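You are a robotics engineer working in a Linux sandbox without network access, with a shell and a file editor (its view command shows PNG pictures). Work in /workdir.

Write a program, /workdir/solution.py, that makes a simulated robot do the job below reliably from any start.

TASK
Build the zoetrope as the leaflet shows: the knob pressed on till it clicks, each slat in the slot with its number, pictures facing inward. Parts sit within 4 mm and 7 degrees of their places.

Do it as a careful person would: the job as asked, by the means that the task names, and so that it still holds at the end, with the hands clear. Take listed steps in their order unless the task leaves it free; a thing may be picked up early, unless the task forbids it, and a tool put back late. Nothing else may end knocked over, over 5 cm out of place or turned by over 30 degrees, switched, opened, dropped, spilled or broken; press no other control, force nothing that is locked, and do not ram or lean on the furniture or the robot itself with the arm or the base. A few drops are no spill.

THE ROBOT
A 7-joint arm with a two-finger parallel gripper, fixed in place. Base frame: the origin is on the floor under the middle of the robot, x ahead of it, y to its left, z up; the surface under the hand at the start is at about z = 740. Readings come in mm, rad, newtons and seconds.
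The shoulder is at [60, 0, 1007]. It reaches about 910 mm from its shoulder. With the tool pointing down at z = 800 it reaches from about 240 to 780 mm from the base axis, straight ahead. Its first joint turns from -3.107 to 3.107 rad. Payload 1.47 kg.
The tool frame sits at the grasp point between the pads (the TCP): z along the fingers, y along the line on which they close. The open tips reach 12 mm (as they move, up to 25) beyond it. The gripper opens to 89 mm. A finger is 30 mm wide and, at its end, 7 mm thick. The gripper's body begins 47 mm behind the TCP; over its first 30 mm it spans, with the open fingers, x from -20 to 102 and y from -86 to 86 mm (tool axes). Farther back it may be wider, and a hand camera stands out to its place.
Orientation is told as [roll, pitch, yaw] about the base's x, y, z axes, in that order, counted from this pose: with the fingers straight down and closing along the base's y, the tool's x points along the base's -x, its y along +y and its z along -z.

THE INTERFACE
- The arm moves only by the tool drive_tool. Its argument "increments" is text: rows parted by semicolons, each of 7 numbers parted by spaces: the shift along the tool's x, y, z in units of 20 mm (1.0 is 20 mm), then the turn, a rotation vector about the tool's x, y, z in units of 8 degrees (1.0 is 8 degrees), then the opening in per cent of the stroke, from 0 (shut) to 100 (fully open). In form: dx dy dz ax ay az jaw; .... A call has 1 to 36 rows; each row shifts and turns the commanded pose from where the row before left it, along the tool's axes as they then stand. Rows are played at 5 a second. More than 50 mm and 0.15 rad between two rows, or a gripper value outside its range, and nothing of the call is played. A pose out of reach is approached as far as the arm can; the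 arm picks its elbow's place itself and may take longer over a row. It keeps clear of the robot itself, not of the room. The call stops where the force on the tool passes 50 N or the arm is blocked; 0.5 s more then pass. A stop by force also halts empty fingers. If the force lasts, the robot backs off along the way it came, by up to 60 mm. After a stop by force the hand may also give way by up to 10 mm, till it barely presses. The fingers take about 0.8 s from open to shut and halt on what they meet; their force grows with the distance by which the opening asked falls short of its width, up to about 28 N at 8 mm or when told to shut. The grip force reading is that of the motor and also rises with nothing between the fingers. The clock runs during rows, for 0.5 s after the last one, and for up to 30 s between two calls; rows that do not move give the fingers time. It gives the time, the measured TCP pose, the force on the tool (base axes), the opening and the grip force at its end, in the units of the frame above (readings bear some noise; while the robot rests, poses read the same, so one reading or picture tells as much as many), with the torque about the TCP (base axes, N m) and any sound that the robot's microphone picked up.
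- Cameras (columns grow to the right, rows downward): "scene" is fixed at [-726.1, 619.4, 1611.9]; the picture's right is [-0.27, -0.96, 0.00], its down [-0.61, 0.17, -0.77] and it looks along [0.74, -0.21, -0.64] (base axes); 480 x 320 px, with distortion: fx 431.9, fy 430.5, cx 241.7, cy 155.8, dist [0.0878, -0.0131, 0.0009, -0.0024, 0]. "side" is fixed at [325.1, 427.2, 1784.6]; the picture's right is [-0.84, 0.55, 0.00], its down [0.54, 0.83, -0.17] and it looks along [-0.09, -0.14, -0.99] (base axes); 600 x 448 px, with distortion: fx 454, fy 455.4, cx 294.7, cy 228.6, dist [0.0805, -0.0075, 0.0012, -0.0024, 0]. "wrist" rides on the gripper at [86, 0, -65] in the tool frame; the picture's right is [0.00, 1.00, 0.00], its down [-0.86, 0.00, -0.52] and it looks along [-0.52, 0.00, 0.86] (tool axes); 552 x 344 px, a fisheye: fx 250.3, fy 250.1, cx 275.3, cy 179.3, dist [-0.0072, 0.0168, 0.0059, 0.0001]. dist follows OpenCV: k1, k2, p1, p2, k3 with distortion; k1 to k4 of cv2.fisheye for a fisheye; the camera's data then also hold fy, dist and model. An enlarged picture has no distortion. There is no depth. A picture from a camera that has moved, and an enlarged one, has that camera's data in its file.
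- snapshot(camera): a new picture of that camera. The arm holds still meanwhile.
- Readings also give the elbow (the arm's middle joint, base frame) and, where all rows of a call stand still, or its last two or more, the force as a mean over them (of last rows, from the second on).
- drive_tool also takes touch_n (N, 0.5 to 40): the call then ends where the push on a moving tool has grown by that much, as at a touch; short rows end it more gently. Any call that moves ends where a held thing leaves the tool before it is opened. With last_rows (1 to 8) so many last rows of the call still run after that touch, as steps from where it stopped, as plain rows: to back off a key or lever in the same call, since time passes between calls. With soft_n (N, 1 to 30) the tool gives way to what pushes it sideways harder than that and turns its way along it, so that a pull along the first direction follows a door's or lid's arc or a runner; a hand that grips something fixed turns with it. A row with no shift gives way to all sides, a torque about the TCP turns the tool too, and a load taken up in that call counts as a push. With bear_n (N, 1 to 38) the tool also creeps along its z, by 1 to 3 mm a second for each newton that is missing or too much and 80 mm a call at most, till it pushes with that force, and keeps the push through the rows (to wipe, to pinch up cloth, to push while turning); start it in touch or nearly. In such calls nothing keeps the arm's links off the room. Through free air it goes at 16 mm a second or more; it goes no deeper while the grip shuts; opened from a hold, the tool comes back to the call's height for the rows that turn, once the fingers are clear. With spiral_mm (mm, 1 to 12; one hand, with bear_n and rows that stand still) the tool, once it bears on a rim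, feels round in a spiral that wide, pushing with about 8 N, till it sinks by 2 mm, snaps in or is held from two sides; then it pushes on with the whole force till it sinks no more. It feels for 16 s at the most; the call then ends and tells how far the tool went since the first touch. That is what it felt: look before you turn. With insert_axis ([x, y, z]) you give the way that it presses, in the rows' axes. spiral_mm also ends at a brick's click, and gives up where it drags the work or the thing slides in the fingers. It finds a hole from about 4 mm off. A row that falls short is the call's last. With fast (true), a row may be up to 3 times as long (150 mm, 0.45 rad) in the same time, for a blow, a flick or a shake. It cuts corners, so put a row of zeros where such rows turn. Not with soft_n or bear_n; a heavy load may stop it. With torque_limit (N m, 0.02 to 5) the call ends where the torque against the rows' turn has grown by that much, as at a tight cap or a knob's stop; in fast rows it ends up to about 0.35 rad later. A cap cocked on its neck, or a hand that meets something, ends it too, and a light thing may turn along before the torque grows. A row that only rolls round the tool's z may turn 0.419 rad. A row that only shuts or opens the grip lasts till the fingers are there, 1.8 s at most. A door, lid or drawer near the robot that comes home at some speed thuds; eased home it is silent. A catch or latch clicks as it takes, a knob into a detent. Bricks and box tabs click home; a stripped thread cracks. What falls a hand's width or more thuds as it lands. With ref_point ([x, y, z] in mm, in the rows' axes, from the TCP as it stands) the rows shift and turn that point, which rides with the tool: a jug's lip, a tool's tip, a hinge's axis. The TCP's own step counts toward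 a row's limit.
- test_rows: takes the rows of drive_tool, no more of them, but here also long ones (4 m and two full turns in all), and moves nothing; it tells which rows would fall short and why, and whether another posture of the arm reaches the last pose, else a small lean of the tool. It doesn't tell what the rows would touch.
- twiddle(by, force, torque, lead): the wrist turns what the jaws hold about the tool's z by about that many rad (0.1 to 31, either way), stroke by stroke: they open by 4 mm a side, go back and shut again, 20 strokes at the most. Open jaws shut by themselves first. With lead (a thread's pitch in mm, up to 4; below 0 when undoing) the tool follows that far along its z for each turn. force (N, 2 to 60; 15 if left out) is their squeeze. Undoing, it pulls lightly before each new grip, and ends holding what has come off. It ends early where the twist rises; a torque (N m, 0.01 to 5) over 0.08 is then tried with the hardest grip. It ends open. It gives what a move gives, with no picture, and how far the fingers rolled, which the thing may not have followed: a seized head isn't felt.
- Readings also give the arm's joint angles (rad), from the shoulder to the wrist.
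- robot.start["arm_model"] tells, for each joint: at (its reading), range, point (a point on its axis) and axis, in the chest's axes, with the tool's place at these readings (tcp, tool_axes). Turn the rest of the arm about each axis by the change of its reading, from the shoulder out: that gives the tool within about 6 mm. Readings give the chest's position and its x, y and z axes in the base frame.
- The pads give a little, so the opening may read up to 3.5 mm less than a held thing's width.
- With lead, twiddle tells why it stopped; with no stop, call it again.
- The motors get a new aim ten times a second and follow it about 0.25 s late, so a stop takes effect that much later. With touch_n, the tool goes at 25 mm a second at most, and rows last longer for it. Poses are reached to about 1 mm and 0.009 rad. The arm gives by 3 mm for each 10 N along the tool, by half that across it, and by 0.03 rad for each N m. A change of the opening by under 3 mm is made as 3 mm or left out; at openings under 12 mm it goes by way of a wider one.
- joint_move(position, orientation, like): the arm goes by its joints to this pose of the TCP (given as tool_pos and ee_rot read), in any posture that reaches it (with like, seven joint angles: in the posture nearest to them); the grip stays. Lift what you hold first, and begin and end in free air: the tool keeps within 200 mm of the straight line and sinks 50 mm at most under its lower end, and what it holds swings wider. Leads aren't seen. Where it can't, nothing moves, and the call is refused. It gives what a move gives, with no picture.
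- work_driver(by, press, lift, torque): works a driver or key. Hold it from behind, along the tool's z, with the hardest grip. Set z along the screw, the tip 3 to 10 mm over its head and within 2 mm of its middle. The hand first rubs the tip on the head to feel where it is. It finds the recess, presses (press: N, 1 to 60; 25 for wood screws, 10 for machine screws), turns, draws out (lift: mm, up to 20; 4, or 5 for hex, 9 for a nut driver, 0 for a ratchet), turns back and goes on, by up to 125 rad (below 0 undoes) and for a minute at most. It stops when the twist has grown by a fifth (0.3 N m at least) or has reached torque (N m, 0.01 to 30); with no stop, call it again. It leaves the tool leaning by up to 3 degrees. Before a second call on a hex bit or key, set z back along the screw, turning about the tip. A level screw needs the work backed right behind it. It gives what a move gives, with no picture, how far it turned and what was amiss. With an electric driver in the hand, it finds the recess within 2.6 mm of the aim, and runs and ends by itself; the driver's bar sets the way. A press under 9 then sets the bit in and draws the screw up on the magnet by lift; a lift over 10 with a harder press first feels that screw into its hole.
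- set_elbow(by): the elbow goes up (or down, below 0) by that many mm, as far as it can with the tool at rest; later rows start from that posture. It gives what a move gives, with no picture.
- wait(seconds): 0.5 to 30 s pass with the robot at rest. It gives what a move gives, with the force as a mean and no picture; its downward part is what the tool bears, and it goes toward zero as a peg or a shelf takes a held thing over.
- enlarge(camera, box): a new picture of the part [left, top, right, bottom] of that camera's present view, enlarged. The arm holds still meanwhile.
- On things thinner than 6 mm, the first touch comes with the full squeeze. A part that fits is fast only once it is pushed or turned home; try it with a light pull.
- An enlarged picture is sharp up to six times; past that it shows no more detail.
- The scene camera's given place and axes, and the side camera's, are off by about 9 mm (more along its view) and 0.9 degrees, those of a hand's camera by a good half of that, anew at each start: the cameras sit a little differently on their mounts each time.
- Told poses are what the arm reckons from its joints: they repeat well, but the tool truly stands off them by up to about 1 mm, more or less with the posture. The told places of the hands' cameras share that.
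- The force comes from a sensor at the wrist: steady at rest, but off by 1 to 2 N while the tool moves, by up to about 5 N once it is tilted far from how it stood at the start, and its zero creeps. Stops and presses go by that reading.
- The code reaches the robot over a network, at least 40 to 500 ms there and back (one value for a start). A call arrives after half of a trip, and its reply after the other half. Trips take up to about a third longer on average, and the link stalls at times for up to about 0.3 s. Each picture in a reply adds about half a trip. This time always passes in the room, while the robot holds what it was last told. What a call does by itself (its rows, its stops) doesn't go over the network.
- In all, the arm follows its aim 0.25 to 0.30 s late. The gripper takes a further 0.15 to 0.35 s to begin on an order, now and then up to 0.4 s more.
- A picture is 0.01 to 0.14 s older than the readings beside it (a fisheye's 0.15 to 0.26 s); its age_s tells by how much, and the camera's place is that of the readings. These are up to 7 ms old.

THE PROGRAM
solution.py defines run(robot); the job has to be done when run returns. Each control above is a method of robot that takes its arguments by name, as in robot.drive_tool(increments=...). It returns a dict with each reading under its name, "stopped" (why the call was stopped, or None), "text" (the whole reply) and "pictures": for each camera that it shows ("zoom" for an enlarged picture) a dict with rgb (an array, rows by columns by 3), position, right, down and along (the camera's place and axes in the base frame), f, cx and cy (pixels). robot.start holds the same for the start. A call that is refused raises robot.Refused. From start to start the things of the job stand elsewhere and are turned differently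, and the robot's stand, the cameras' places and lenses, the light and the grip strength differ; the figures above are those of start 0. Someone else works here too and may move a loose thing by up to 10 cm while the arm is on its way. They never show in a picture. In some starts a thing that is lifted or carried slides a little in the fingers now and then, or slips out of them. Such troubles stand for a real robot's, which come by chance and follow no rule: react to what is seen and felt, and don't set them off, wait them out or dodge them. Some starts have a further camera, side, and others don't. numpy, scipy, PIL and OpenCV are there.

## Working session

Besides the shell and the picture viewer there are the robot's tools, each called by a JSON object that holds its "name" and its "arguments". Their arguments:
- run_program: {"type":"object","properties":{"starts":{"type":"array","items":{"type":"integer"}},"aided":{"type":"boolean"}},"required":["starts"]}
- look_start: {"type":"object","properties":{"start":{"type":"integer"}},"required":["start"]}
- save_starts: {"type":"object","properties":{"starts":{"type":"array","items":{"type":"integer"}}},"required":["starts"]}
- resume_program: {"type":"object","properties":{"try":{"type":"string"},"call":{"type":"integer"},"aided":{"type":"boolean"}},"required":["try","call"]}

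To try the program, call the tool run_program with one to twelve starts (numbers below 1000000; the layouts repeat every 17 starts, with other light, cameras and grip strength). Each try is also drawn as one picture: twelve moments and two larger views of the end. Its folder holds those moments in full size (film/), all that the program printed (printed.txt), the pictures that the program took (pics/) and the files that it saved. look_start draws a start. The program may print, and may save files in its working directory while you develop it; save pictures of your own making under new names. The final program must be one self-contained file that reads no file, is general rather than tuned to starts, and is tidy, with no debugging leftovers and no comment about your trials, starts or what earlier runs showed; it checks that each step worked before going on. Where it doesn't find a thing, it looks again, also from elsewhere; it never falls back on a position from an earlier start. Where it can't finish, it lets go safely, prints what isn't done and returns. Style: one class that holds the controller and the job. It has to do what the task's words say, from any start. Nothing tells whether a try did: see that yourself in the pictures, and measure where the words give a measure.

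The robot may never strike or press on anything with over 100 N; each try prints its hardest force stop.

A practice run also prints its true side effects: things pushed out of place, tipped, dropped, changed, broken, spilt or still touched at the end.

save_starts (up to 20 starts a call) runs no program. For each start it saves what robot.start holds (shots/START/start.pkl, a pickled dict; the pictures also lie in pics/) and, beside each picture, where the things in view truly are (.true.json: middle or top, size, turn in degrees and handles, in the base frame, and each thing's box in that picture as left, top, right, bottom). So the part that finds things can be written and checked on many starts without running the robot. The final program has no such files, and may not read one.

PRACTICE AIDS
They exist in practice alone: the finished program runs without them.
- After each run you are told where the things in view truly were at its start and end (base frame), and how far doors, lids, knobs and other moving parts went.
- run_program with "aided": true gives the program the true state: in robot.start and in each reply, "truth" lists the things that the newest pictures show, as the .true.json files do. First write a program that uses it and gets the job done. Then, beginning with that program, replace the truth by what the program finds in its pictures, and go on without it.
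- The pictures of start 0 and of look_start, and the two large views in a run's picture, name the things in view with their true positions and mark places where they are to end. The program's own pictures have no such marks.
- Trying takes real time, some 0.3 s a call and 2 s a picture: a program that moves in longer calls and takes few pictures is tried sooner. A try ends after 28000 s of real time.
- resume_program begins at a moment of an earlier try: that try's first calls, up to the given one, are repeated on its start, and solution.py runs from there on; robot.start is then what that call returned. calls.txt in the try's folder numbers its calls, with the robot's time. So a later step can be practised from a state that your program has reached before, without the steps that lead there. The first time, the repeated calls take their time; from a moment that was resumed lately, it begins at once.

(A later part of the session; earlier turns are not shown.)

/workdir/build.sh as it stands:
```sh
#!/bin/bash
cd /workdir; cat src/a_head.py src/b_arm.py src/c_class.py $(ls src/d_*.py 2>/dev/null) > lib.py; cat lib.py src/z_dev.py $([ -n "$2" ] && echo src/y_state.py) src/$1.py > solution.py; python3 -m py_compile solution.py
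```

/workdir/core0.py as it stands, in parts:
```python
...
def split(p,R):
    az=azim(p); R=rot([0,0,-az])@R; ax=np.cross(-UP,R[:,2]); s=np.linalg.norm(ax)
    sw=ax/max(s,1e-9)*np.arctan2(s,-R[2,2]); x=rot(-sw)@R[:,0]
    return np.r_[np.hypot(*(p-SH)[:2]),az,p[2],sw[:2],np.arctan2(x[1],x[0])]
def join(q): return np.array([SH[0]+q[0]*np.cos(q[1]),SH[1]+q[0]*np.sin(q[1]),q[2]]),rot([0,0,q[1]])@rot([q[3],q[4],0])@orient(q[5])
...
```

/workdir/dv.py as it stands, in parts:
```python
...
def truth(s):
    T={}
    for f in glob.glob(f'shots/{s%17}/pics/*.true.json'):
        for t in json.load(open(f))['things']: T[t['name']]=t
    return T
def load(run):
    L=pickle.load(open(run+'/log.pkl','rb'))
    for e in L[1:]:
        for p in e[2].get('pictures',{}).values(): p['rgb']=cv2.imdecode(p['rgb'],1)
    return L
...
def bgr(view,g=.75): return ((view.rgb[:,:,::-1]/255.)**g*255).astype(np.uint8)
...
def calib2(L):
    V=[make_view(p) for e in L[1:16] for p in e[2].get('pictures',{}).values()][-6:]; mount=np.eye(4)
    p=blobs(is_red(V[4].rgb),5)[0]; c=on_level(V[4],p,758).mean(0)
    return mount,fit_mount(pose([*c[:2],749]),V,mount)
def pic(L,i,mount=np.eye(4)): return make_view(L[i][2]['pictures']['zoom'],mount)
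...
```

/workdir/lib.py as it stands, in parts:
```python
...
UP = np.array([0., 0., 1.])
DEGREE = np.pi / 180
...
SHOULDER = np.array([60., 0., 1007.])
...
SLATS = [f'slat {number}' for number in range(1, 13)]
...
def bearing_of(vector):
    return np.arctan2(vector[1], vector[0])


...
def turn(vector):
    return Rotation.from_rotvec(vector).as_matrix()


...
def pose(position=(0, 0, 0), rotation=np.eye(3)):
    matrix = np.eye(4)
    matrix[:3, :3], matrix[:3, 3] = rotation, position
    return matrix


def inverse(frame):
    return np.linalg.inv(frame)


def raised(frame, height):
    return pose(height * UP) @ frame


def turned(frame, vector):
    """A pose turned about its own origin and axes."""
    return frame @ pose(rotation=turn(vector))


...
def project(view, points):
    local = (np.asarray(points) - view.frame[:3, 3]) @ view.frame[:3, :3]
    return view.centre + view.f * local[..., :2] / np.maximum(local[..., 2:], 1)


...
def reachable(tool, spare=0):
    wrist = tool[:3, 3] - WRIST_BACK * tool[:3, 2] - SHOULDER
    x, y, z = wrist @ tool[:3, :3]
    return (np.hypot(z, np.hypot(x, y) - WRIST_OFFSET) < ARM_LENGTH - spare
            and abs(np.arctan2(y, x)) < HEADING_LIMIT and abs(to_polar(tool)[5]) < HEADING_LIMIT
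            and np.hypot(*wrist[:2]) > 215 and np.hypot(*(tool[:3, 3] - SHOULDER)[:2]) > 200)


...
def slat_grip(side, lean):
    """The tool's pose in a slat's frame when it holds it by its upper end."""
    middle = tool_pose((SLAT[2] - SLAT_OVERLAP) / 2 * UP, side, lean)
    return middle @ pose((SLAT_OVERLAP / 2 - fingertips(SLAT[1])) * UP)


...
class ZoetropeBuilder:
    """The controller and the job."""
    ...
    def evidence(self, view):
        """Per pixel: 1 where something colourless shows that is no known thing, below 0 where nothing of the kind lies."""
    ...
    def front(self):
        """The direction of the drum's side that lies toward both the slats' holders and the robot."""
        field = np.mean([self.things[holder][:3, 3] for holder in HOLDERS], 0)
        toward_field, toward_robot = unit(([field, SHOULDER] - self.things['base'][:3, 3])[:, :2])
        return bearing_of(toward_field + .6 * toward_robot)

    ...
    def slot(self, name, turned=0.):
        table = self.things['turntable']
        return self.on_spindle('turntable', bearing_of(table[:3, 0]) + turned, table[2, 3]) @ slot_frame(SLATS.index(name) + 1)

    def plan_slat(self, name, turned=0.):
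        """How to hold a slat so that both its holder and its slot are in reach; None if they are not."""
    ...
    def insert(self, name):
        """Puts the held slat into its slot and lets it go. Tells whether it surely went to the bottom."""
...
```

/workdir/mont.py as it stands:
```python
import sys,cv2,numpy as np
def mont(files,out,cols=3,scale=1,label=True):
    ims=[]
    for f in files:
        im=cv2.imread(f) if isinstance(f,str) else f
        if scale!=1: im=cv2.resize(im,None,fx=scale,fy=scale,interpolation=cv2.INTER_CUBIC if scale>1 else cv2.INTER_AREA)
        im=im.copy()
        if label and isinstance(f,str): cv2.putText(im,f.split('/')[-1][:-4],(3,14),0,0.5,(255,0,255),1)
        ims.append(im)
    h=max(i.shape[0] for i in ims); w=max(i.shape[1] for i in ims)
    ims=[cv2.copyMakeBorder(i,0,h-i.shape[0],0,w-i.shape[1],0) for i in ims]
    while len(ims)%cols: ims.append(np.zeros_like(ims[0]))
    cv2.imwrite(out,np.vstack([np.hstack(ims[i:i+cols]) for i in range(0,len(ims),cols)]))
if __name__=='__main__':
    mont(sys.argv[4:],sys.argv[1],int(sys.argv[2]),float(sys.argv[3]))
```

```bash
cd /workdir; for s in 20 17; do awk '/RELEASE slat 4/{f=1} f' runs/015_start$s/notes.txt | grep -Ev "TEXT|touch" | cut -c1-170 | head -40; echo; done
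```

```text
[323] RELEASE slat 4 [623.75 208.63 889.35]
[324] DROPPED slat 4 [623.75 208.63 889.35]
[326] stands slat 4 0.17 0.39 [-4.3 -4.2 -0.9] [ 5.05 -0.52  0.24]
[332] fallen slat 4 1.12 [0.71, 0.71, 0.71] [614.2  218.54 793.07] 18.02 [ 0.31 -0.  ]
[338] fallen slat 4 1.17 [0.75, 0.75, 0.75] [614.46 218.28 793.78] 17.85 [0.31 0.  ]
[338] rescue slat 4 66 True [-16.34  -7.18  23.65] [ 0.19 -0.33 25.61] [619.97 211.78 789.71]
[345] stands slat 4 0.03 0.41 [-3.79 -3.56 -2.09] [ 6.58 -0.12  0.44]
[351] fallen slat 4 0.96 [0.21, 0.22, 0.71] [611.44 215.2  793.  ] 19.40 [0.31 0.12]
[357] fallen slat 4 0.96 [0.81, 0.81, 0.81] [611.17 215.3  793.36] 19.37 [0.31 0.12]
[357] rescue slat 4 59 True [-13.85 -13.54  22.83] [ 0.19 -0.33 25.79] [619.97 211.78 789.71]
[363] stands slat 4 0.00 0.39 [-3.6  -3.83 -2.32] [ 6.33 -0.27  0.2 ]
[369] fallen slat 4 0.84 [0.72, 0.72, 0.29] [611.36 215.39 792.98] 19.37 [0.31 0.13]
[375] fallen slat 4 0.98 [0.79, 0.79, 0.79] [611.06 215.23 792.99] 19.38 [0.31 0.12]
[375] rescue slat 4 59 True [-13.99 -13.41  22.93] [ 0.19 -0.33 25.81] [619.97 211.78 789.71]
[377] posture [ 0.43 -0.2  -0.09  2.05 -0.02  1.3   0.01]
[383] stands slat 4 0.05 0.34 [-3.78 -3.64 -2.02] [ 5.89 -0.77  0.27]
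[389] fallen slat 4 0.83 [0.7, 0.7, 0.29] [611.46 215.35 793.16] 19.43 [0.31 0.13]
[395] fallen slat 4 1.01 [0.82, 0.45, 0.82] [611.33 215.19 793.06] 19.50 [0.31 0.12]
[395] rescue slat 4 56 True [-13.98 -13.6   22.7 ] [ 0.19 -0.33 25.81] [619.97 211.78 789.71]
[401] stands slat 4 0.12 0.42 [ 4.54 -1.43 -1.46] [ 0.75 -0.21  0.09]
[407] fallen slat 4 0.98 [0.66, 0.59, 0.66] [611.42 215.13 792.9 ] 19.59 [0.31 0.13]
[413] fallen slat 4 0.99 [0.81, 0.81, 0.81] [611.07 215.45 793.13] 19.44 [0.31 0.12]
[413] rescue slat 4 58 True [-13.93 -13.56  22.78] [ 0.19 -0.33 25.85] [619.97 211.78 789.71]
[420] stands slat 4 0.18 0.31 [-4.33 -4.62 -0.29] [ 5.77 -0.26  0.01]
[426] fallen slat 4 0.94 [0.24, 0.7, 0.49] [611.09 215.54 792.9 ] 19.50 [0.31 0.12]
[432] fallen slat 4 0.95 [0.77, 0.77, 0.77] [611.19 215.26 792.64] 19.47 [0.31 0.12]
[432] rescue slat 4 55 True [-14.01 -13.53  22.9 ] [ 0.19 -0.33 25.82] [619.97 211.78 789.71]
[438] stands slat 4 0.03 0.43 [ 4.36 -0.93 -2.03] [ 0.72 -0.04 -0.07]
[444] fallen slat 4 0.87 [0.41, 0.72, 0.53] [611.35 215.58 793.32] 19.50 [0.31 0.12]
[450] fallen slat 4 0.99 [0.81, 0.81, 0.82] [611.11 215.7  793.31] 19.53 [0.31 0.12]
[450] rescue slat 4 57 True [-13.97 -13.65  22.83] [ 0.19 -0.33 25.85] [619.97 211.78 789.71]
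[452] posture [ 0.41 -0.21 -0.08  2.05 -0.01  1.29  0.01]
[459] stands slat 4 0.15 0.36 [-4.33 -4.82 -0.51] [ 6.16 -0.2   0.03]
[465] fallen slat 4 0.98 [0.16, 0.7, 0.7] [611.26 215.31 793.14] 20.02 [0.32 0.12]
[471] fallen slat 4 0.96 [0.34, 0.83, 0.83] [611.2  215.44 792.93] 19.93 [0.32 0.12]
[471] rescue slat 4 57 True [-14.36 -13.82  22.98] [ 0.19 -0.33 25.85] [619.97 211.78 789.71]
[477] stands slat 4 0.05 0.41 [ 4.54 -1.44 -1.61] [ 0.54  0.45 -0.2 ]
[483] fallen slat 4 0.97 [0.68, 0.69, 0.69] [611.45 215.36 793.01] 20.18 [0.32 0.12]
[489] fallen slat 4 1.01 [0.82, 0.82, 0.83] [611.2  215.45 793.2 ] 20.12 [0.32 0.12]
[489] rescue slat 4 57 True [-14.51 -13.93  22.99] [ 0.19 -0.33 25.86] [619.97 211.78 789.71]

[406] RELEASE slat 4 [495.46 224.42 969.58]
[407] DROPPED slat 4 [495.46 224.42 969.58]
[413] fallen slat 4 0.63 [-0.0, 0.34, 0.07] [591.02 401.   763.02] 99.12 [-0.7 -0.7]
[419] fallen slat 4 1.21 [0.11, 0.14, 0.08] [565.54 416.73 765.25] 90.95 [-0.97 -0.24]
[427] fallen slat 4 0.92 [-0.04, 0.06, 0.06] [506.9  461.83 763.5 ] 88.51 [-0.95  0.3 ]
[433] fallen slat 4 1.38 [0.09, 0.1, 0.08] [507.21 479.1  763.89] 89.01 [ 0.88 -0.48]
[441] fallen slat 4 1.08 [-0.0, -0.05, -0.04] [394.26 580.2  763.03] 86.11 [-0.75 -0.66]
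[447] fallen slat 4 1.52 [0.03, 0.11, 0.02] [394.8  603.13 748.54] 90.87 [-0. -1.]
[447] POSTPONED slat 4 is not in sight
FINISHED
```

```bash
cd /workdir; cat dv.py | head -60; cat > /tmp/l1.py <<'E'
import sys,pickle,numpy as np
np.set_printoptions(precision=2,suppress=True,linewidth=200)
L=pickle.load(open(sys.argv[1]+'/log.pkl','rb'))
for i in range(int(sys.argv[2]),min(int(sys.argv[3]),len(L))):
    n,k,d,_=L[i]
    print(i,n,len(k.get('increments','').split(';')),np.array(d.get('tool_pos',0)),np.array(d.get('ee_rot',0)),np.array(d.get('joint angles',0)),d.get('stopped'), np.array(d.get('wrist_force',0)))
    for l in d.get('text','').split('\n'):
        if 'reach' in l or 'short' in l: print('    ',l[:260])
E
python3 /tmp/l1.py runs/015_start27 99 112; python3 /tmp/l1.py runs/015_start22 314 330
```

```text
import pickle,glob,json,time,re,sys
from lib import *
from mont import mont
np.set_printoptions(precision=2,suppress=True,linewidth=200)
WORDS='one two three four five six seven eight nine ten eleven twelve'.split()
NM={'collar':'thrust collar','bearing':'ball bearing','weight':'hub weight','sleeve':'spacer sleeve','turntable':'slotted turntable'}
def truth(s):
    T={}
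    for f in glob.glob(f'shots/{s%17}/pics/*.true.json'):
        for t in json.load(open(f))['things']: T[t['name']]=t
    return T
def load(run):
    L=pickle.load(open(run+'/log.pkl','rb'))
    for e in L[1:]:
        for p in e[2].get('pictures',{}).values(): p['rgb']=cv2.imdecode(p['rgb'],1)
    return L
def views(L,pat,mount=np.eye(4)): return [make_view(p,mount) for e in L[1:] if re.fullmatch(pat,e[3]) for p in e[2].get('pictures',{}).values()]
def calib(L):
    V=views(L,'cal')[-6:]; mount=np.eye(4)
    p=blobs(is_red(V[4].rgb),5)[0]; c=on_level(V[4],p,758).mean(0)
    return mount,fit_mount(pose([*c[:2],749]),V,mount)
def bgr(view,g=.75): return ((view.rgb[:,:,::-1]/255.)**g*255).astype(np.uint8)
def draw(view,items,scale=2,crop=None,keep=None):
    im=cv2.resize(bgr(view),None,fx=scale,fy=scale,interpolation=cv2.INTER_CUBIC)
    for name,fr in items:
        for u,v in outline(name,fr,view,keep)[1]:
            if abs(u)<1e4 and abs(v)<1e4: cv2.circle(im,(int((u+.5)*scale),int((v+.5)*scale)),1,(255,0,255),-1)
    if crop is not None:
        c=(project(view,items[0][1][:3,3])+.5)*scale; im=cv2.getRectSubPix(im,(crop,crop),tuple(map(float,c)))
    return im
def startof(run): return int(re.search(r'start(\d+)',run).group(1))
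def calib2(L):
    V=[make_view(p) for e in L[1:16] for p in e[2].get('pictures',{}).values()][-6:]; mount=np.eye(4)
    p=blobs(is_red(V[4].rgb),5)[0]; c=on_level(V[4],p,758).mean(0)
    return mount,fit_mount(pose([*c[:2],749]),V,mount)
def pic(L,i,mount=np.eye(4)): return make_view(L[i][2]['pictures']['zoom'],mount)
def toolat(L,i):
    while 'tool_pos' not in L[i][2]: i-=1
    return reading_pose(L[i][2])
99 drive_tool 12 [207.2 369.  770. ] [ 0.    0.87 -2.42] [ 1.54  0.58  0.12  2.79  0.83 -1.06  0.16] None [ 0.4 -0.2  0.4]
100 drive_tool 4 [207.2 369.  770.1] [ 0.    0.87 -2.42] [ 1.54  0.58  0.12  2.79  0.83 -1.06  0.16] None [ 0.3 -0.1  0.5]
101 drive_tool 4 [206.9 369.6 802.2] [ 0.    0.87 -2.42] [ 1.55  0.43  0.13  2.82  0.92 -0.97  0.06] None [ 0.  -0.3  0.2]
102 drive_tool 13 [223.1 492.  809.5] [-0.01 -0.26 -2.35] [ 1.09  1.37  0.69  0.46  2.61 -1.63 -2.56] None [ 0.3 -0.1  0.3]
     out of reach, approached as far as the arm can: row 10 (row 10: joint 6 at its end (1 is at the shoulder); short by 7.0 mm and 0.052 rad)
103 drive_tool 4 [222.8 491.  808.5] [-0.01 -0.26 -2.35] [ 1.09  1.37  0.69  0.45  2.61 -1.63 -2.56] None [ 0.  -0.3  0.2]
     out of reach, approached as far as the arm can: row 1 (row 1: joint 6 at its end (1 is at the shoulder); short by 6.0 mm and 0.052 rad)
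104 drive_tool 7 [221.  489.1 847. ] [-0.01 -0.26 -2.35] [ 1.1   1.3   0.58  0.46  2.72 -1.67 -2.58] None [ 0.2 -0.4  0.4]
     out of reach, approached as far as the arm can: row 2 (row 2: joint 6 at its end (1 is at the shoulder); short by 39.0 mm and 0.0 rad)
105 drive_tool 4 [221.2 489.  837.4] [-0.01 -0.27 -2.36] [ 1.1   1.32  0.59  0.44  2.72 -1.67 -2.57] None [ 0.1 -0.1  0.6]
     out of reach, approached as far as the arm can: row 1 (row 1: joint 6 at its end (1 is at the shoulder); short by 29.0 mm and 0.052 rad)
106 drive_tool 4 [221.2 489.  832.9] [-0.01 -0.27 -2.36] [ 1.1   1.33  0.59  0.45  2.71 -1.66 -2.57] None [ 0.1 -0.6  0.8]
     out of reach, approached as far as the arm can: row 1 (row 1: joint 6 at its end (1 is at the shoulder); short by 26.0 mm and 0.035 rad)
314 drive_tool 10 [365.1 302.6 770.1] [ 0.    0.27 -2.33] [ 1.44  0.56 -0.91  2.19 -2.08 -0.55  2.08] stopped in row 9: the force on the tool changed by as much as was asked; the commanded pose now lies on the row's line, as far along as the tool got [ 0.1 -0.4  0.7]
315 drive_tool 4 [365.5 302.5 772. ] [ 0.    0.27 -2.34] [ 1.45  0.56 -0.92  2.19 -2.09 -0.54  2.09] None [ 0.8 -1.9  4.6]
316 drive_tool 4 [364.9 302.3 802.4] [ 0.    0.27 -2.34] [ 1.54  0.53 -1.03  2.16 -2.19 -0.62  2.19] None [ 0.5 -0.5  0. ]
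317 drive_tool 1 [364.9 302.3 802.3] [ 0.    0.27 -2.34] [ 1.54  0.53 -1.03  2.16 -2.19 -0.62  2.19] None [ 0.7 -0.5 -0.1]
318 drive_tool 22 [323.9 400.3 815.6] [-0.09  0.07 -3.05] [ 1.8   1.51 -1.68  1.78 -1.55 -1.6   3.06] None [ 0.4 -0.1  0.1]
     out of reach, approached as far as the arm can: row 11 (row 11: joint 7 at its end (1 is at the shoulder); short by 8.0 mm and 0.052 rad)
319 drive_tool 12 [324.2 399.6 816.2] [-0.09  0.07 -3.05] [ 1.8   1.51 -1.68  1.79 -1.55 -1.6   3.06] None [0.3 0.  0.1]
     out of reach, approached as far as the arm can: row 1 (row 1: joint 7 at its end (1 is at the shoulder); short by 10.0 mm and 0.07 rad)
320 drive_tool 7 [324.6 397.9 864.8] [-0.1   0.07 -3.04] [ 1.78  1.45 -1.75  1.76 -1.62 -1.66  3.06] None [0.2 0.  0.1]
     out of reach, approached as far as the arm can: row 2 (row 2: joint 6, 7 at its end (1 is at the shoulder); short by 25.0 mm and 0.0 rad)
321 drive_tool 12 [323.5 398.4 864.6] [-0.1   0.07 -3.04] [ 1.79  1.45 -1.75  1.76 -1.62 -1.66  3.06] None [ 0.3 -0.1  0.1]
     out of reach, approached as far as the arm can: row 1 (row 1: joint 6, 7 at its end (1 is at the shoulder); short by 12.0 mm and 0.07 rad)
322 drive_tool 12 [322.1 398.  864.4] [-0.1   0.07 -3.04] [ 1.79  1.45 -1.75  1.76 -1.62 -1.66  3.06] None [ 0.3 -0.2  0.2]
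     out of reach, approached as far as the arm can: row 1 (row 1: joint 6, 7 at its end (1 is at the shoulder); short by 12.0 mm and 0.07 rad)
```

```bash
cd /workdir; python3 - <<'E'
import pickle,numpy as np
s=pickle.load(open('shots/5/start.pkl','rb'))
print(s['arm_model']); print({k:v for k,v in s.items() if k not in('pictures','text','arm_model','truth')})
E
python3 /tmp/l1.py runs/015_start22 260 297 | cut -c1-200 | head -24
```

```text
{'at': [1.02276, -0.5339, -0.00087, 2.26038, -0.00227, 1.41372, -2.12127], 'range': [[-3.05433, 3.05433], [-2.02458, 2.05949], [-3.05433, 3.05433], [-0.05236, 3.15905], [-3.05433, 3.05433], [-1.65806, 3.10669], [-3.05433, 3.05433]], 'point': [[60.0, 0.0, 0.0], [60.0, 0.0, 0.0], [-17.7, -127.3, 252.2], [5.9, -88.7, 278.9], [188.6, 210.2, 302.4], [188.6, 210.2, 302.4], [228.5, 275.1, 205.5]], 'axis': [[0.0, 0.0, 1.0], [-0.8536, 0.5209, 0.0], [-0.2651, -0.4344, 0.8608], [-0.8532, 0.5215, 0.0004], [0.5152, 0.843, -0.155], [-0.8534, 0.5212, -0.0019], [0.0024, 0.0003, -1.0]], 'slides': [False, False, False, False, False, False, False], 'tcp': [228.8, 275.1, 55.7], 'tool_axes': [[-1.0, -0.0021, -0.0024], [-0.0021, 1.0, 0.0003], [0.0024, 0.0003, -1.0]]}
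{'stopped': None, 't': 0.0, 'tool_pos': [228.8, 275.0, 1062.8], 'ee_rot': [0.0, -0.002, 0.002], 'wrist_force': [0.0, 0.0, 0.0], 'ft_torque': [0.0, 0.0, 0.0], 'opening': 88.8, 'finger_force': 0.0, 'joint angles': [1.023, -0.534, 0.0, 2.26, -0.002, 1.414, -2.121], 'elbow': [6.0, -88.8, 1285.9], 'chest position': [-0.1, 0.1, 1007.1], 'chest axes': [[1.0, 0.0, 0.0], [0.0, 1.0, 0.0], [0.0, 0.0, 1.0]]}
260 drive_tool 4 [278.7 470.5 777.5] [ 0.   -0.52 -0.45] [ 1.83  0.61 -0.56  1.96 -0.29  0.79 -1.14] None [-0.5 -1.   4.1]
261 drive_tool 4 [278.3 469.2 807.3] [ 0.   -0.52 -0.45] [ 1.84  0.54 -0.58  1.97 -0.31  0.85 -1.15] None [ 0.1  0.5 -0.5]
262 drive_tool 1 [278.4 469.2 807.2] [ 0.   -0.52 -0.45] [ 1.84  0.54 -0.58  1.97 -0.31  0.85 -1.15] None [ 0.3  0.4 -0.5]
263 drive_tool 28 [386.5 324.1 826. ] [-0.01  1.06 -2.36] [ 1.59  0.78 -0.85  2.78 -0.18 -1.29  0.6 ] None [ 2.  -2.4 -1. ]
264 enlarge 1 0 0 0 None 0
265 drive_tool 5 [387.8 324.8 817.1] [ 0.01  1.06 -2.35] [ 1.57  0.83 -0.82  2.76 -0.15 -1.31  0.61] None [ 1.9 -2.5 -0.8]
266 drive_tool 19 [388.5 324.3 806.3] [ 0.01  1.06 -2.35] [ 1.56  0.88 -0.8   2.74 -0.13 -1.33  0.63] stopped in row 12: the force on the tool changed by as much as was asked; the commanded pose now l
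267 drive_tool 5 [385.7 324.8 816.5] [ 0.    1.05 -2.36] [ 1.59  0.82 -0.83  2.77 -0.16 -1.3   0.61] None [ 1.9 -2.6 -0.9]
268 drive_tool 19 [386.6 324.2 804. ] [ 0.    1.05 -2.36] [ 1.56  0.87 -0.79  2.74 -0.14 -1.33  0.62] stopped in row 13: the force on the tool changed by as much as was asked; the commanded pose now l
269 drive_tool 6 [387.7 326.1 816.1] [ 0.02  1.05 -2.34] [ 1.58  0.82 -0.82  2.76 -0.15 -1.29  0.6 ] None [ 1.8 -2.4 -1. ]
270 drive_tool 19 [388.3 326.  807.2] [ 0.02  1.05 -2.34] [ 1.56  0.85 -0.79  2.74 -0.13 -1.31  0.61] stopped in row 10: the force on the tool changed by as much as was asked; the commanded pose now l
271 drive_tool 5 [385.9 325.7 816.4] [ 0.01  1.06 -2.35] [ 1.57  0.82 -0.81  2.76 -0.14 -1.31  0.59] None [ 1.9 -2.5 -1. ]
272 drive_tool 19 [386.4 326.3 805.9] [ 0.01  1.06 -2.35] [ 1.55  0.86 -0.78  2.74 -0.12 -1.33  0.6 ] stopped in row 12: the force on the tool changed by as much as was asked; the commanded pose now l
273 drive_tool 6 [388.2 323.5 816.2] [-0.01  1.05 -2.36] [ 1.55  0.81 -0.81  2.76 -0.16 -1.31  0.59] None [ 1.9 -2.5 -0.9]
274 drive_tool 19 [388.4 323.5 804.4] [-0.01  1.05 -2.36] [ 1.52  0.86 -0.77  2.74 -0.13 -1.34  0.6 ] stopped in row 13: the force on the tool changed by as much as was asked; the commanded pose now l
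275 drive_tool 6 [385.2 325.4 816.7] [ 0.02  1.05 -2.35] [ 1.57  0.79 -0.8   2.77 -0.13 -1.29  0.57] None [ 1.9 -2.4 -1. ]
276 drive_tool 19 [385.8 324.7 804.6] [ 0.02  1.05 -2.35] [ 1.54  0.85 -0.76  2.75 -0.1  -1.32  0.58] stopped in row 12: the force on the tool changed by as much as was asked; the commanded pose now l
277 drive_tool 6 [386.9 327.6 816. ] [ 0.    1.05 -2.36] [ 1.55  0.79 -0.79  2.76 -0.15 -1.28  0.57] None [ 1.8 -2.4 -1. ]
278 drive_tool 19 [387.5 327.4 807.4] [ 0.    1.05 -2.36] [ 1.53  0.83 -0.76  2.74 -0.13 -1.31  0.58] stopped in row 10: the force on the tool changed by as much as was asked; the commanded pose now l
279 drive_tool 5 [387.5 322.8 816.5] [ 0.02  1.05 -2.34] [ 1.54  0.79 -0.79  2.77 -0.15 -1.3   0.56] None [ 1.9 -2.4 -0.8]
280 drive_tool 19 [387.4 323.2 803.7] [ 0.02  1.05 -2.34] [ 1.51  0.84 -0.74  2.74 -0.12 -1.33  0.57] stopped in row 13: the force on the tool changed by as much as was asked; the commanded pose now l
281 drive_tool 6 [389.7 324.3 816.7] [-0.01  1.06 -2.36] [ 1.51  0.79 -0.77  2.75 -0.15 -1.3   0.56] None [ 2.  -2.4 -0.9]
282 drive_tool 19 [390.1 324.5 807.2] [-0.01  1.06 -2.36] [ 1.49  0.83 -0.74  2.74 -0.13 -1.33  0.56] stopped in row 11: the force on the tool changed by as much as was asked; the commanded pose now l
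283 drive_tool 5 [385.5 322.6 815.5] [ 0.02  1.05 -2.34] [ 1.52  0.78 -0.76  2.77 -0.13 -1.3   0.54] None [ 2.  -2.3 -1. ]
```

```bash
cd /workdir; ./build.sh x_full; cat > /tmp/v1.py <<'E'
import sys; sys.path.insert(0,'/workdir')
from dv import *
L=load('runs/015_start22'); m,b=calib2(L)
ims=[bgr(pic(L,i,m)) for i in (264,298,218)]
ims=[cv2.resize(i,None,fx=520/i.shape[0],fy=520/i.shape[0]) for i in ims]
cv2.imwrite('/tmp/a.png',np.hstack(ims))
print([ (i,L[i][2]['tool_pos']) for i in range(266,296,2)])
E
python3 /tmp/v1.py
```

```text
[(266, [388.5, 324.3, 806.3]), (268, [386.6, 324.2, 804.0]), (270, [388.3, 326.0, 807.2]), (272, [386.4, 326.3, 805.9]), (274, [388.4, 323.5, 804.4]), (276, [385.8, 324.7, 804.6]), (278, [387.5, 327.4, 807.4]), (280, [387.4, 323.2, 803.7]), (282, [390.1, 324.5, 807.2]), (284, [385.8, 322.8, 806.9]), (286, [388.9, 327.1, 807.4]), (288, [384.5, 323.3, 807.3]), (290, [389.2, 328.8, 807.2]), (292, [385.8, 320.7, 807.1]), (294, [391.0, 326.6, 807.5])]
```

View /tmp/a.png

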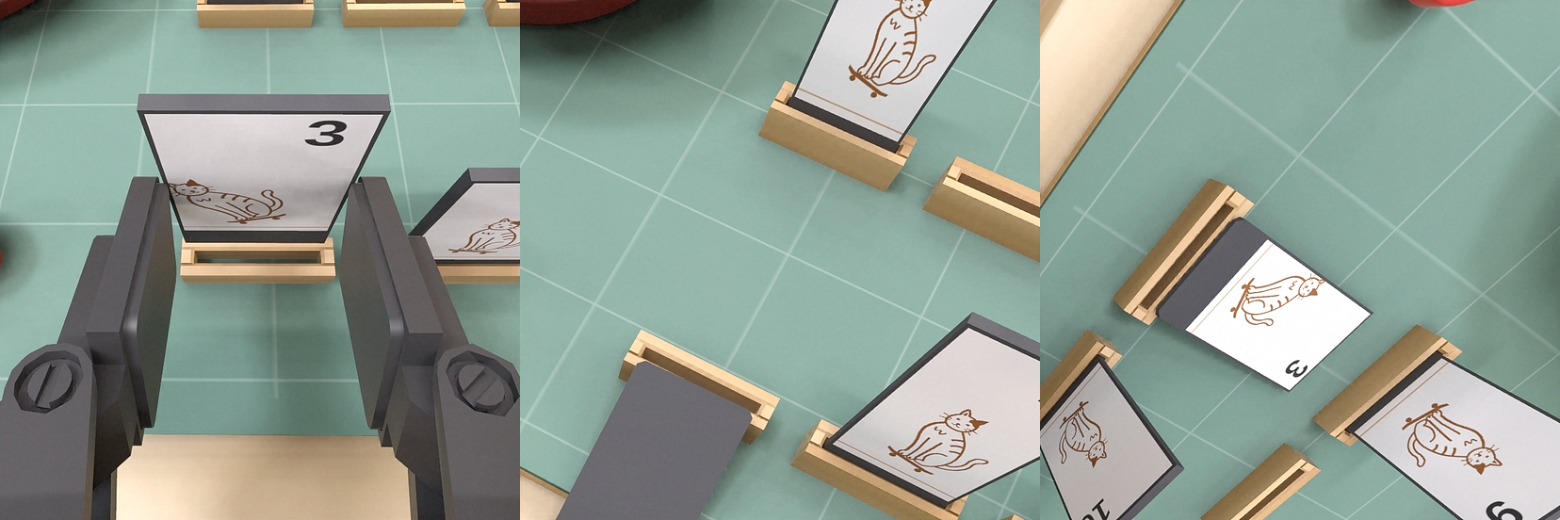

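```bash
cd /workdir; cat > /tmp/v1.py <<'E'
import sys; sys.path.insert(0,'/workdir')
from dv import *
L=load('runs/015_start17'); m,b=calib2(L)
ims=[]
for i in (409,411,413):
    v=pic(L,i,m); im=bgr(v).copy(); u=project(v,np.array([496,225,789.])); cv2.circle(im,tuple(map(int,u)),6,(255,0,255),1); ims.append(im)
ims=[cv2.resize(i,None,fx=520/i.shape[0],fy=520/i.shape[0]) for i in ims]
cv2.imwrite('/tmp/a.png',np.hstack(ims))
E
python3 /tmp/v1.py; grep -E "touch" runs/015_start20/notes.txt | tail -4
```

```text
[435] touch 4.63
[456] touch 8.95
[474] touch 4.06
[492] touch 4.34
```

View /tmp/a.png

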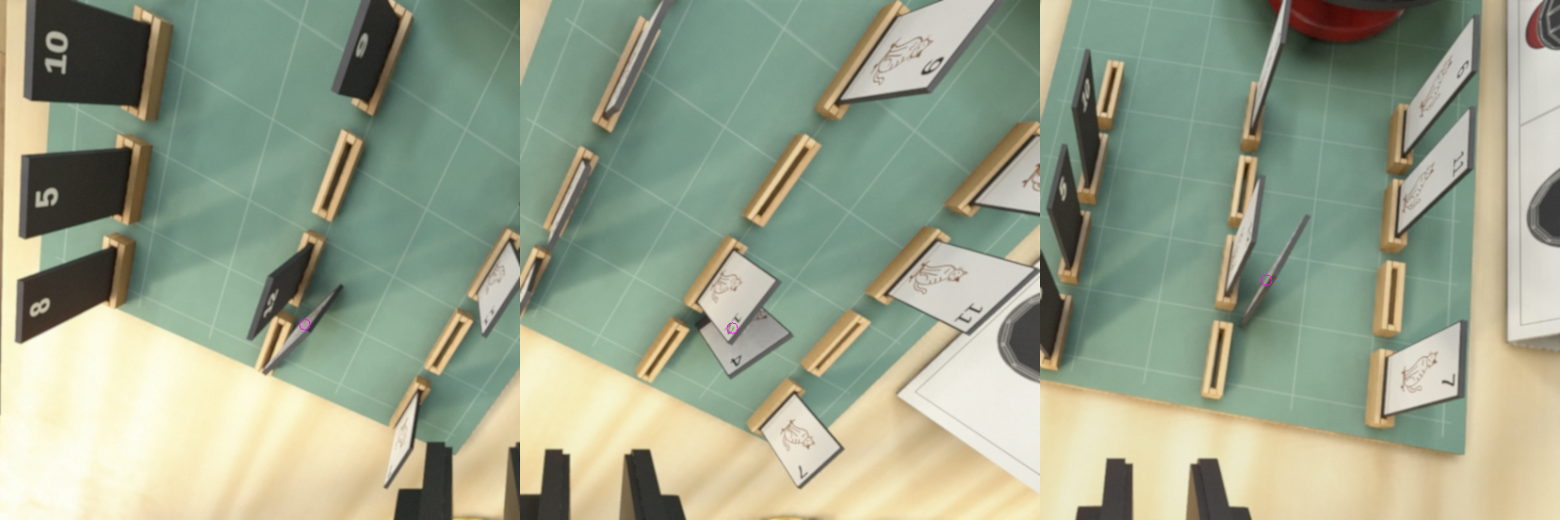

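```bash
cd /workdir; cat state.py; cat /tmp/r1.py | head -40
```

```text
"""state.py RUN CALL [out]: replays the run's own solution.py up to CALL; writes src/y_state.py with the builder's state"""
import sys,pickle,base64,zlib,cv2,numpy as np,types
def replay(run,call,hook=None):
    L=pickle.load(open(run+'/log.pkl','rb'))
    m=types.ModuleType('sol'); exec(open(run+'/solution.py').read(),m.__dict__)
    class Stop(BaseException): pass
    class R:
        class Refused(Exception): pass
        start=L[0][2]; i=0
        def __getattr__(s,name):
            def f(**k):
                if s.i>=call: raise Stop
                s.i+=1; e=L[s.i]; assert e[0]==name,(s.i,name,e[0])
                d=dict(e[2]); d['pictures']={c:dict(p,rgb=cv2.imdecode(p['rgb'],1)) for c,p in d.get('pictures',{}).items()}; return d
            return f
    r=R(); b=m.ZoetropeBuilder(r)
    if hook: hook(b,r)
    try: m.body(b) if hasattr(m,'body') else b.build()
    except Stop: pass
    except m.Unfinished: pass
    return b
def dump(b):
    st={k:v for k,v in b.__dict__.items() if k not in('robot','note','reading') and not callable(v)}
    st['lens']=dict(st['lens'],rgb=np.zeros_like(st['lens']['rgb']))
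    return st
if __name__=='__main__':
    st=dump(replay(sys.argv[1],int(sys.argv[2])))
    pickle.dump(st,open('state.pkl','wb'))
    open('src/y_state.py','w').write('import base64 as _b64, zlib as _z\nSTATE=%r\n'%base64.b64encode(zlib.compress(pickle.dumps(st))))
    print({k:v for k,v in st.items() if k in('held','done','opening')})
import sys; sys.path.insert(0,'/workdir')
from dv import *
C=pickle.load(open('/tmp/C.pkl','rb')); found={}
class Stop(Exception): pass
for run,tag,s,P in C:
    B=ZoetropeBuilder.__new__(ZoetropeBuilder); B.__dict__.update(s); B.things=dict(s['things']); B.things.update(found.setdefault(run,{})); name=tag[7:]
    V=[make_view(p,s['mount']) for p in P]; B.note=lambda *w: None
    sc=B.measure_fallen(name,V)
    if not sc: print('none'); continue
    found[run][name]=B.things[name]; B.things={k:v for k,v in B.things.items() if k==name or k not in found[run]}
    def stop(*w): print('   ',*w[2:]); raise Stop
    B.note=stop; t=time.time(); print(run[9:],name,'%.2f tilt %.0f'%(sc,tilt_of(B.things[name])/DEGREE),B.is_standing(name),end='')
    try: B.rescue(name)
    except Stop: pass
    except Unfinished as e: print('   ',e)
    if time.time()-t>3: print('   %.1fs'%(time.time()-t))
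```

```bash
cd /workdir; time python3 state.py runs/015_start17 413; cp state.pkl /tmp/s17.pkl; cat > /tmp/v2.py <<'E'
import sys; sys.path.insert(0,'/workdir')
from dv import *
L=load('runs/015_start17'); s=pickle.load(open('/tmp/s17.pkl','rb'))
B=ZoetropeBuilder.__new__(ZoetropeBuilder); B.__dict__.update(s); B.things.pop('slat 4',None)
rows=[]
for idx in ((409,411,413),(421,423,425)):
  ims=[]
  for i in idx:
    v=pic(L,i,s['mount']); e=B.evidence(v); im=bgr(v).copy(); im[e>0]=(255,0,255); im[e==0]=im[e==0]//2; ims.append(cv2.resize(im,(500,500)))
  rows.append(np.hstack(ims))
cv2.imwrite('/tmp/a.png',np.vstack(rows))
E
python3 /tmp/v2.py
```

```text
{'opening': 14, 'held': None, 'done': ['collar', 'bearing', 'turntable', 'slat 1', 'slat 2', 'slat 3']}
real	1m49.453s
user	1m50.983s
sys	0m0.980s
```

View /tmp/a.png

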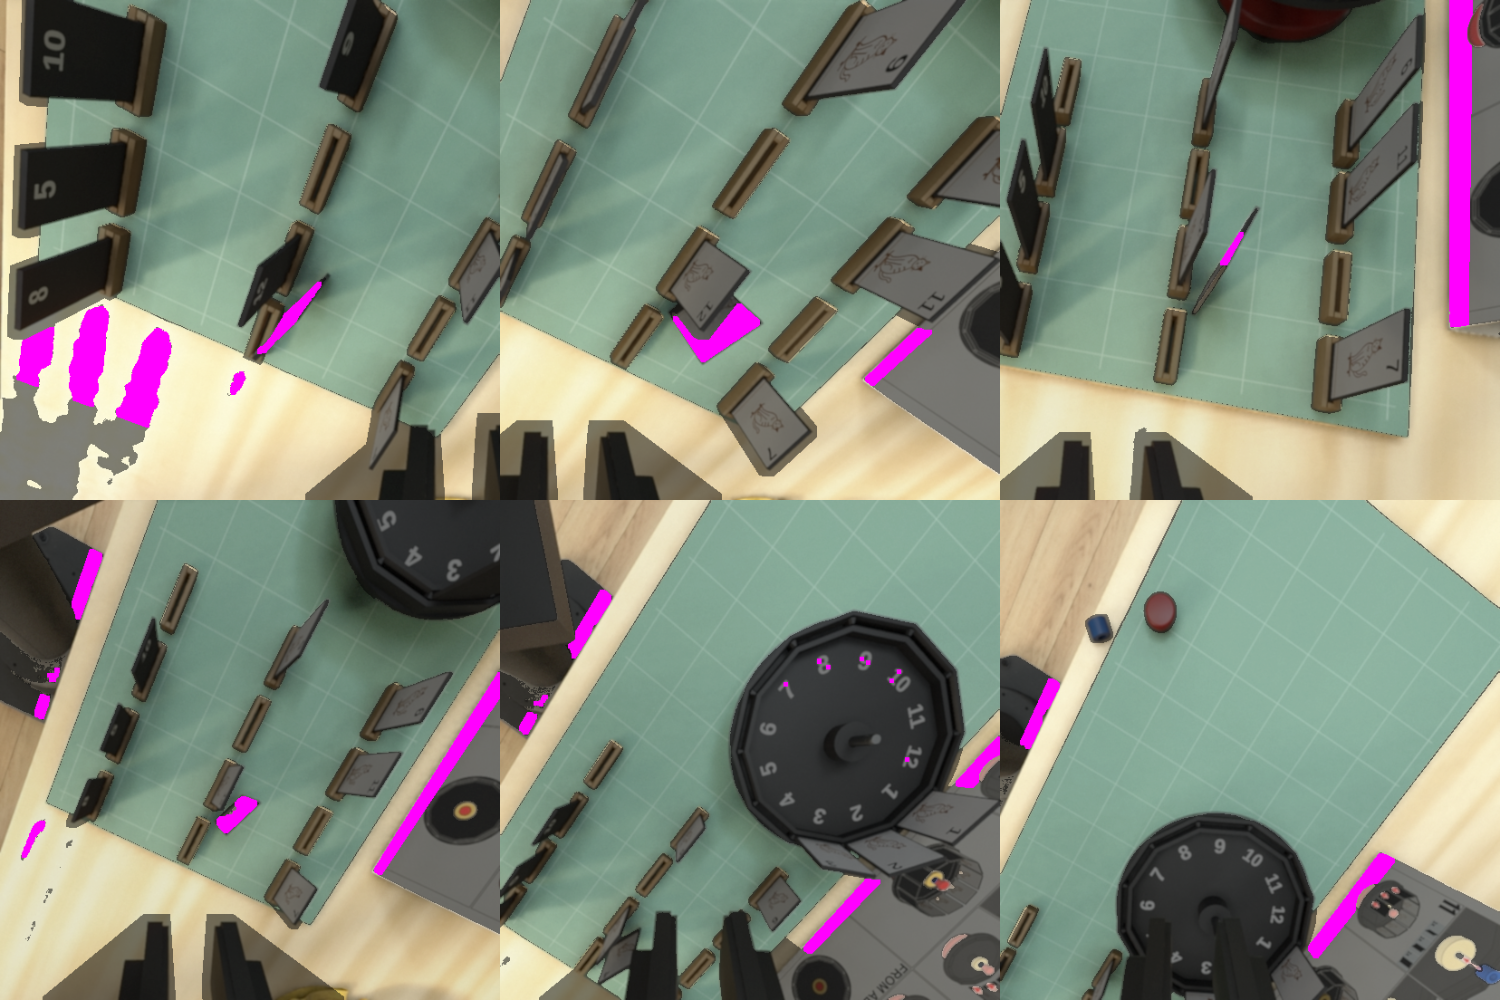

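```bash
cd /workdir; ls *.py *.pkl; ls runs | tr '\n' ' '
```

```text
H.pkl
M.pkl
cal2.py
cal8.py
collect.py
core0.py
devlib.py
dv.py
ed.py
geo.py
handfit.py
lib.py
m1.py
m2.py
m3.py
mont.py
solution.py
state.pkl
state.py
t1.py
t2.py
t3.py
t4.py
t5.py
tags.py
002_start1 003_start2 004_start2 005_start8 006_start8 007_start0 007_start1 007_start10 007_start16 007_start4 007_start5 008_start0 008_start1 008_start10 008_start11 008_start12 008_start15 008_start16 008_start2 008_start4 008_start5 008_start8 008_start9 009_start7 010_start13 010_start3 010_start6 010_start7 011_start14 011_start3 011_start6 011_start7 012_start3 013_start13 013_start3 013_start4 013_start5 014_start14 014_start3 014_start6 014_start7 015_start17 015_start20 015_start22 015_start27 
```

```bash
cd /workdir; time python3 state.py runs/015_start22 176; cp state.pkl /tmp/s22.pkl; cat > /tmp/v3.py <<'E'
import sys; sys.path.insert(0,'/workdir')
from dv import *
s=pickle.load(open('/tmp/s22.pkl','rb'))
B=ZoetropeBuilder.__new__(ZoetropeBuilder); B.__dict__.update(s)
print(B.things['base'][:3,3],np.hypot(*(B.things['base'][:3,3]-SHOULDER)[:2]),B.front()/DEGREE)
for n in SLATS[1:]:
    f=B.things[n]; 
    st=''.join('%d'%any(reachable(f@slat_grip(sd,l),4) and reachable(raised(f@slat_grip(sd,l),105),4) for sd in (0,np.pi)) for l in np.array([0,6,12,18,24])*DEGREE)
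    a0=B.front()-bearing_of(B.slot(n)[:3,1])
    print(n,f[:2,3],'r %.0f'%np.hypot(*(f[:3,3]-SHOULDER)[:2]),st,''.join('x' if B.plan_slat(n,a0+a*DEGREE) is not None else '.' for a in range(-180,180,10)))
E
python3 /tmp/v3.py
```

```text
{'opening': 28, 'held': None, 'done': ['collar', 'bearing', 'turntable', 'slat 1']}
[416.41 560.59 749.28] 664.2945121267253 -80.59742723686962
slat 2 [651.54 408.73] r 719 00000 ....................................
slat 3 [405.52 343.09] r 487 11111 xxxxxxxxxxxxxxxxxxxxxxxxxxxxx.......
slat 4 [618.89 285.49] r 628 11111 xxxxxxxxxxxxxxxxxxxxxxxxxxxxx.......
slat 5 [495.76 252.82] r 504 11111 xxxxxxxxxxxxxxxxxxxxxxxxxxxxx.......
slat 6 [561.13 498.97] r 707 00000 ....................................
slat 7 [697.08 363.26] r 733 00000 ....................................
slat 8 [541.12 207.63] r 524 11111 xxxxxxxxxxxxxxxxxxxxxxxxxxxxx.......
slat 9 [483.05 421.16] r 597 11111 xxxxxxxxxxxxxxxxxxxxxxxxxxxxx.......
slat 10 [450.77 297.95] r 491 11111 xxxxxxxxxxxxxxxxxxxxxxxxxxxxx.......
slat 11 [606.12 453.57] r 710 00000 ....................................
slat 12 [573.34 330.84] r 611 11111 xxxxxxxxxxxxxxxxxxxxxxxxxxxxx.......
real	0m58.608s
user	0m56.758s
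sys	0m0.434s
```

```bash
cd /workdir; cat > /tmp/v4.py <<'E'
import sys; sys.path.insert(0,'/workdir')
from dv import *
for s in range(17):
    T=truth(s); sl={k:v for k,v in T.items() if 'slat' in k}
    P=np.array([v['middle'] if 'middle' in v else v['top'] for v in sl.values()]); r=np.hypot(*(P-SHOULDER)[:,:2].T)
    out=''
    for k,v in sl.items():
        p=np.array(v['middle'],float); p[2]=789
        t=v.get('turn',v.get('turn_deg',0))*DEGREE
        best='-'
        for yaw in (t,):
          f=pose(p,turn(yaw*UP))
          for c,tip in (('T',5.5),('T',-5.5),('t',3),('t',-3),('.',0)):
            foot=pose(-34*UP); g=turned(f@foot,[tip*DEGREE,0,0])@inverse(foot)
            if any(reachable(g@slat_grip(sd,l),4) and reachable(g@pose(55*UP)@slat_grip(sd,l),4) for sd in (0,np.pi) for l in np.array([0,6,12,18,24])*DEGREE): best=c
        out+=best
    print(s,len(sl),'%.0f %.0f'%(r.min(),r.max()),out, round(t/DEGREE), round(bearing_of(P.mean(0)-SHOULDER)/DEGREE))
print(list(sl.values())[0])
E
python3 /tmp/v4.py
```

```text
Traceback (most recent call last):
  File "/tmp/v4.py", line 5, in <module>
    P=np.array([v['middle'] if 'middle' in v else v['top'] for v in sl.values()]); r=np.hypot(*(P-SHOULDER)[:,:2].T)
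                                                  ~^^^^^^^
KeyError: 'top'
```

```bash
cd /workdir; python3 -c "
from dv import *
print([v for k,v in truth(5).items() if 'slat' in k][0])"
```

```text
{'name': 'picture slat one', 'centre': [529.0, 375.0, 789.0], 'size': [40.0, 3.0, 80.0], 'yaw': -45.0, 'tilt': 1, 'foot_top_z': [749.0, 829.0], 'box': [238, 111, 242, 133]}
```

```bash
cd /workdir; sed -i "s/v\['middle'\] if 'middle' in v else v\['top'\]/v['centre']/; s/v\['middle'\]/v['centre']/; s/v.get('turn',v.get('turn_deg',0))/v['yaw']/; /^print(list/d" /tmp/v4.py; python3 /tmp/v4.py
```

```text
0 11 337 591 ........... -45 33
1 11 387 638 ........... -45 34
2 11 440 701 ........... -45 30
3 11 440 701 ........... -45 30
4 11 338 576 ........... -45 39
5 11 486 733 .t...tt...t -45 36
6 11 441 702 ........... -45 30
7 11 353 630 ........... -45 21
8 11 274 544 ........... -90 -20
9 11 463 742 ........... -45 21
10 11 448 720 ........... -45 25
11 11 437 673 ........... -45 40
12 11 286 568 ........... -90 -26
13 11 390 654 ........... -45 29
14 11 388 624 ........... -45 40
15 11 437 673 ........... -45 40
16 11 338 576 ........... -45 39
```

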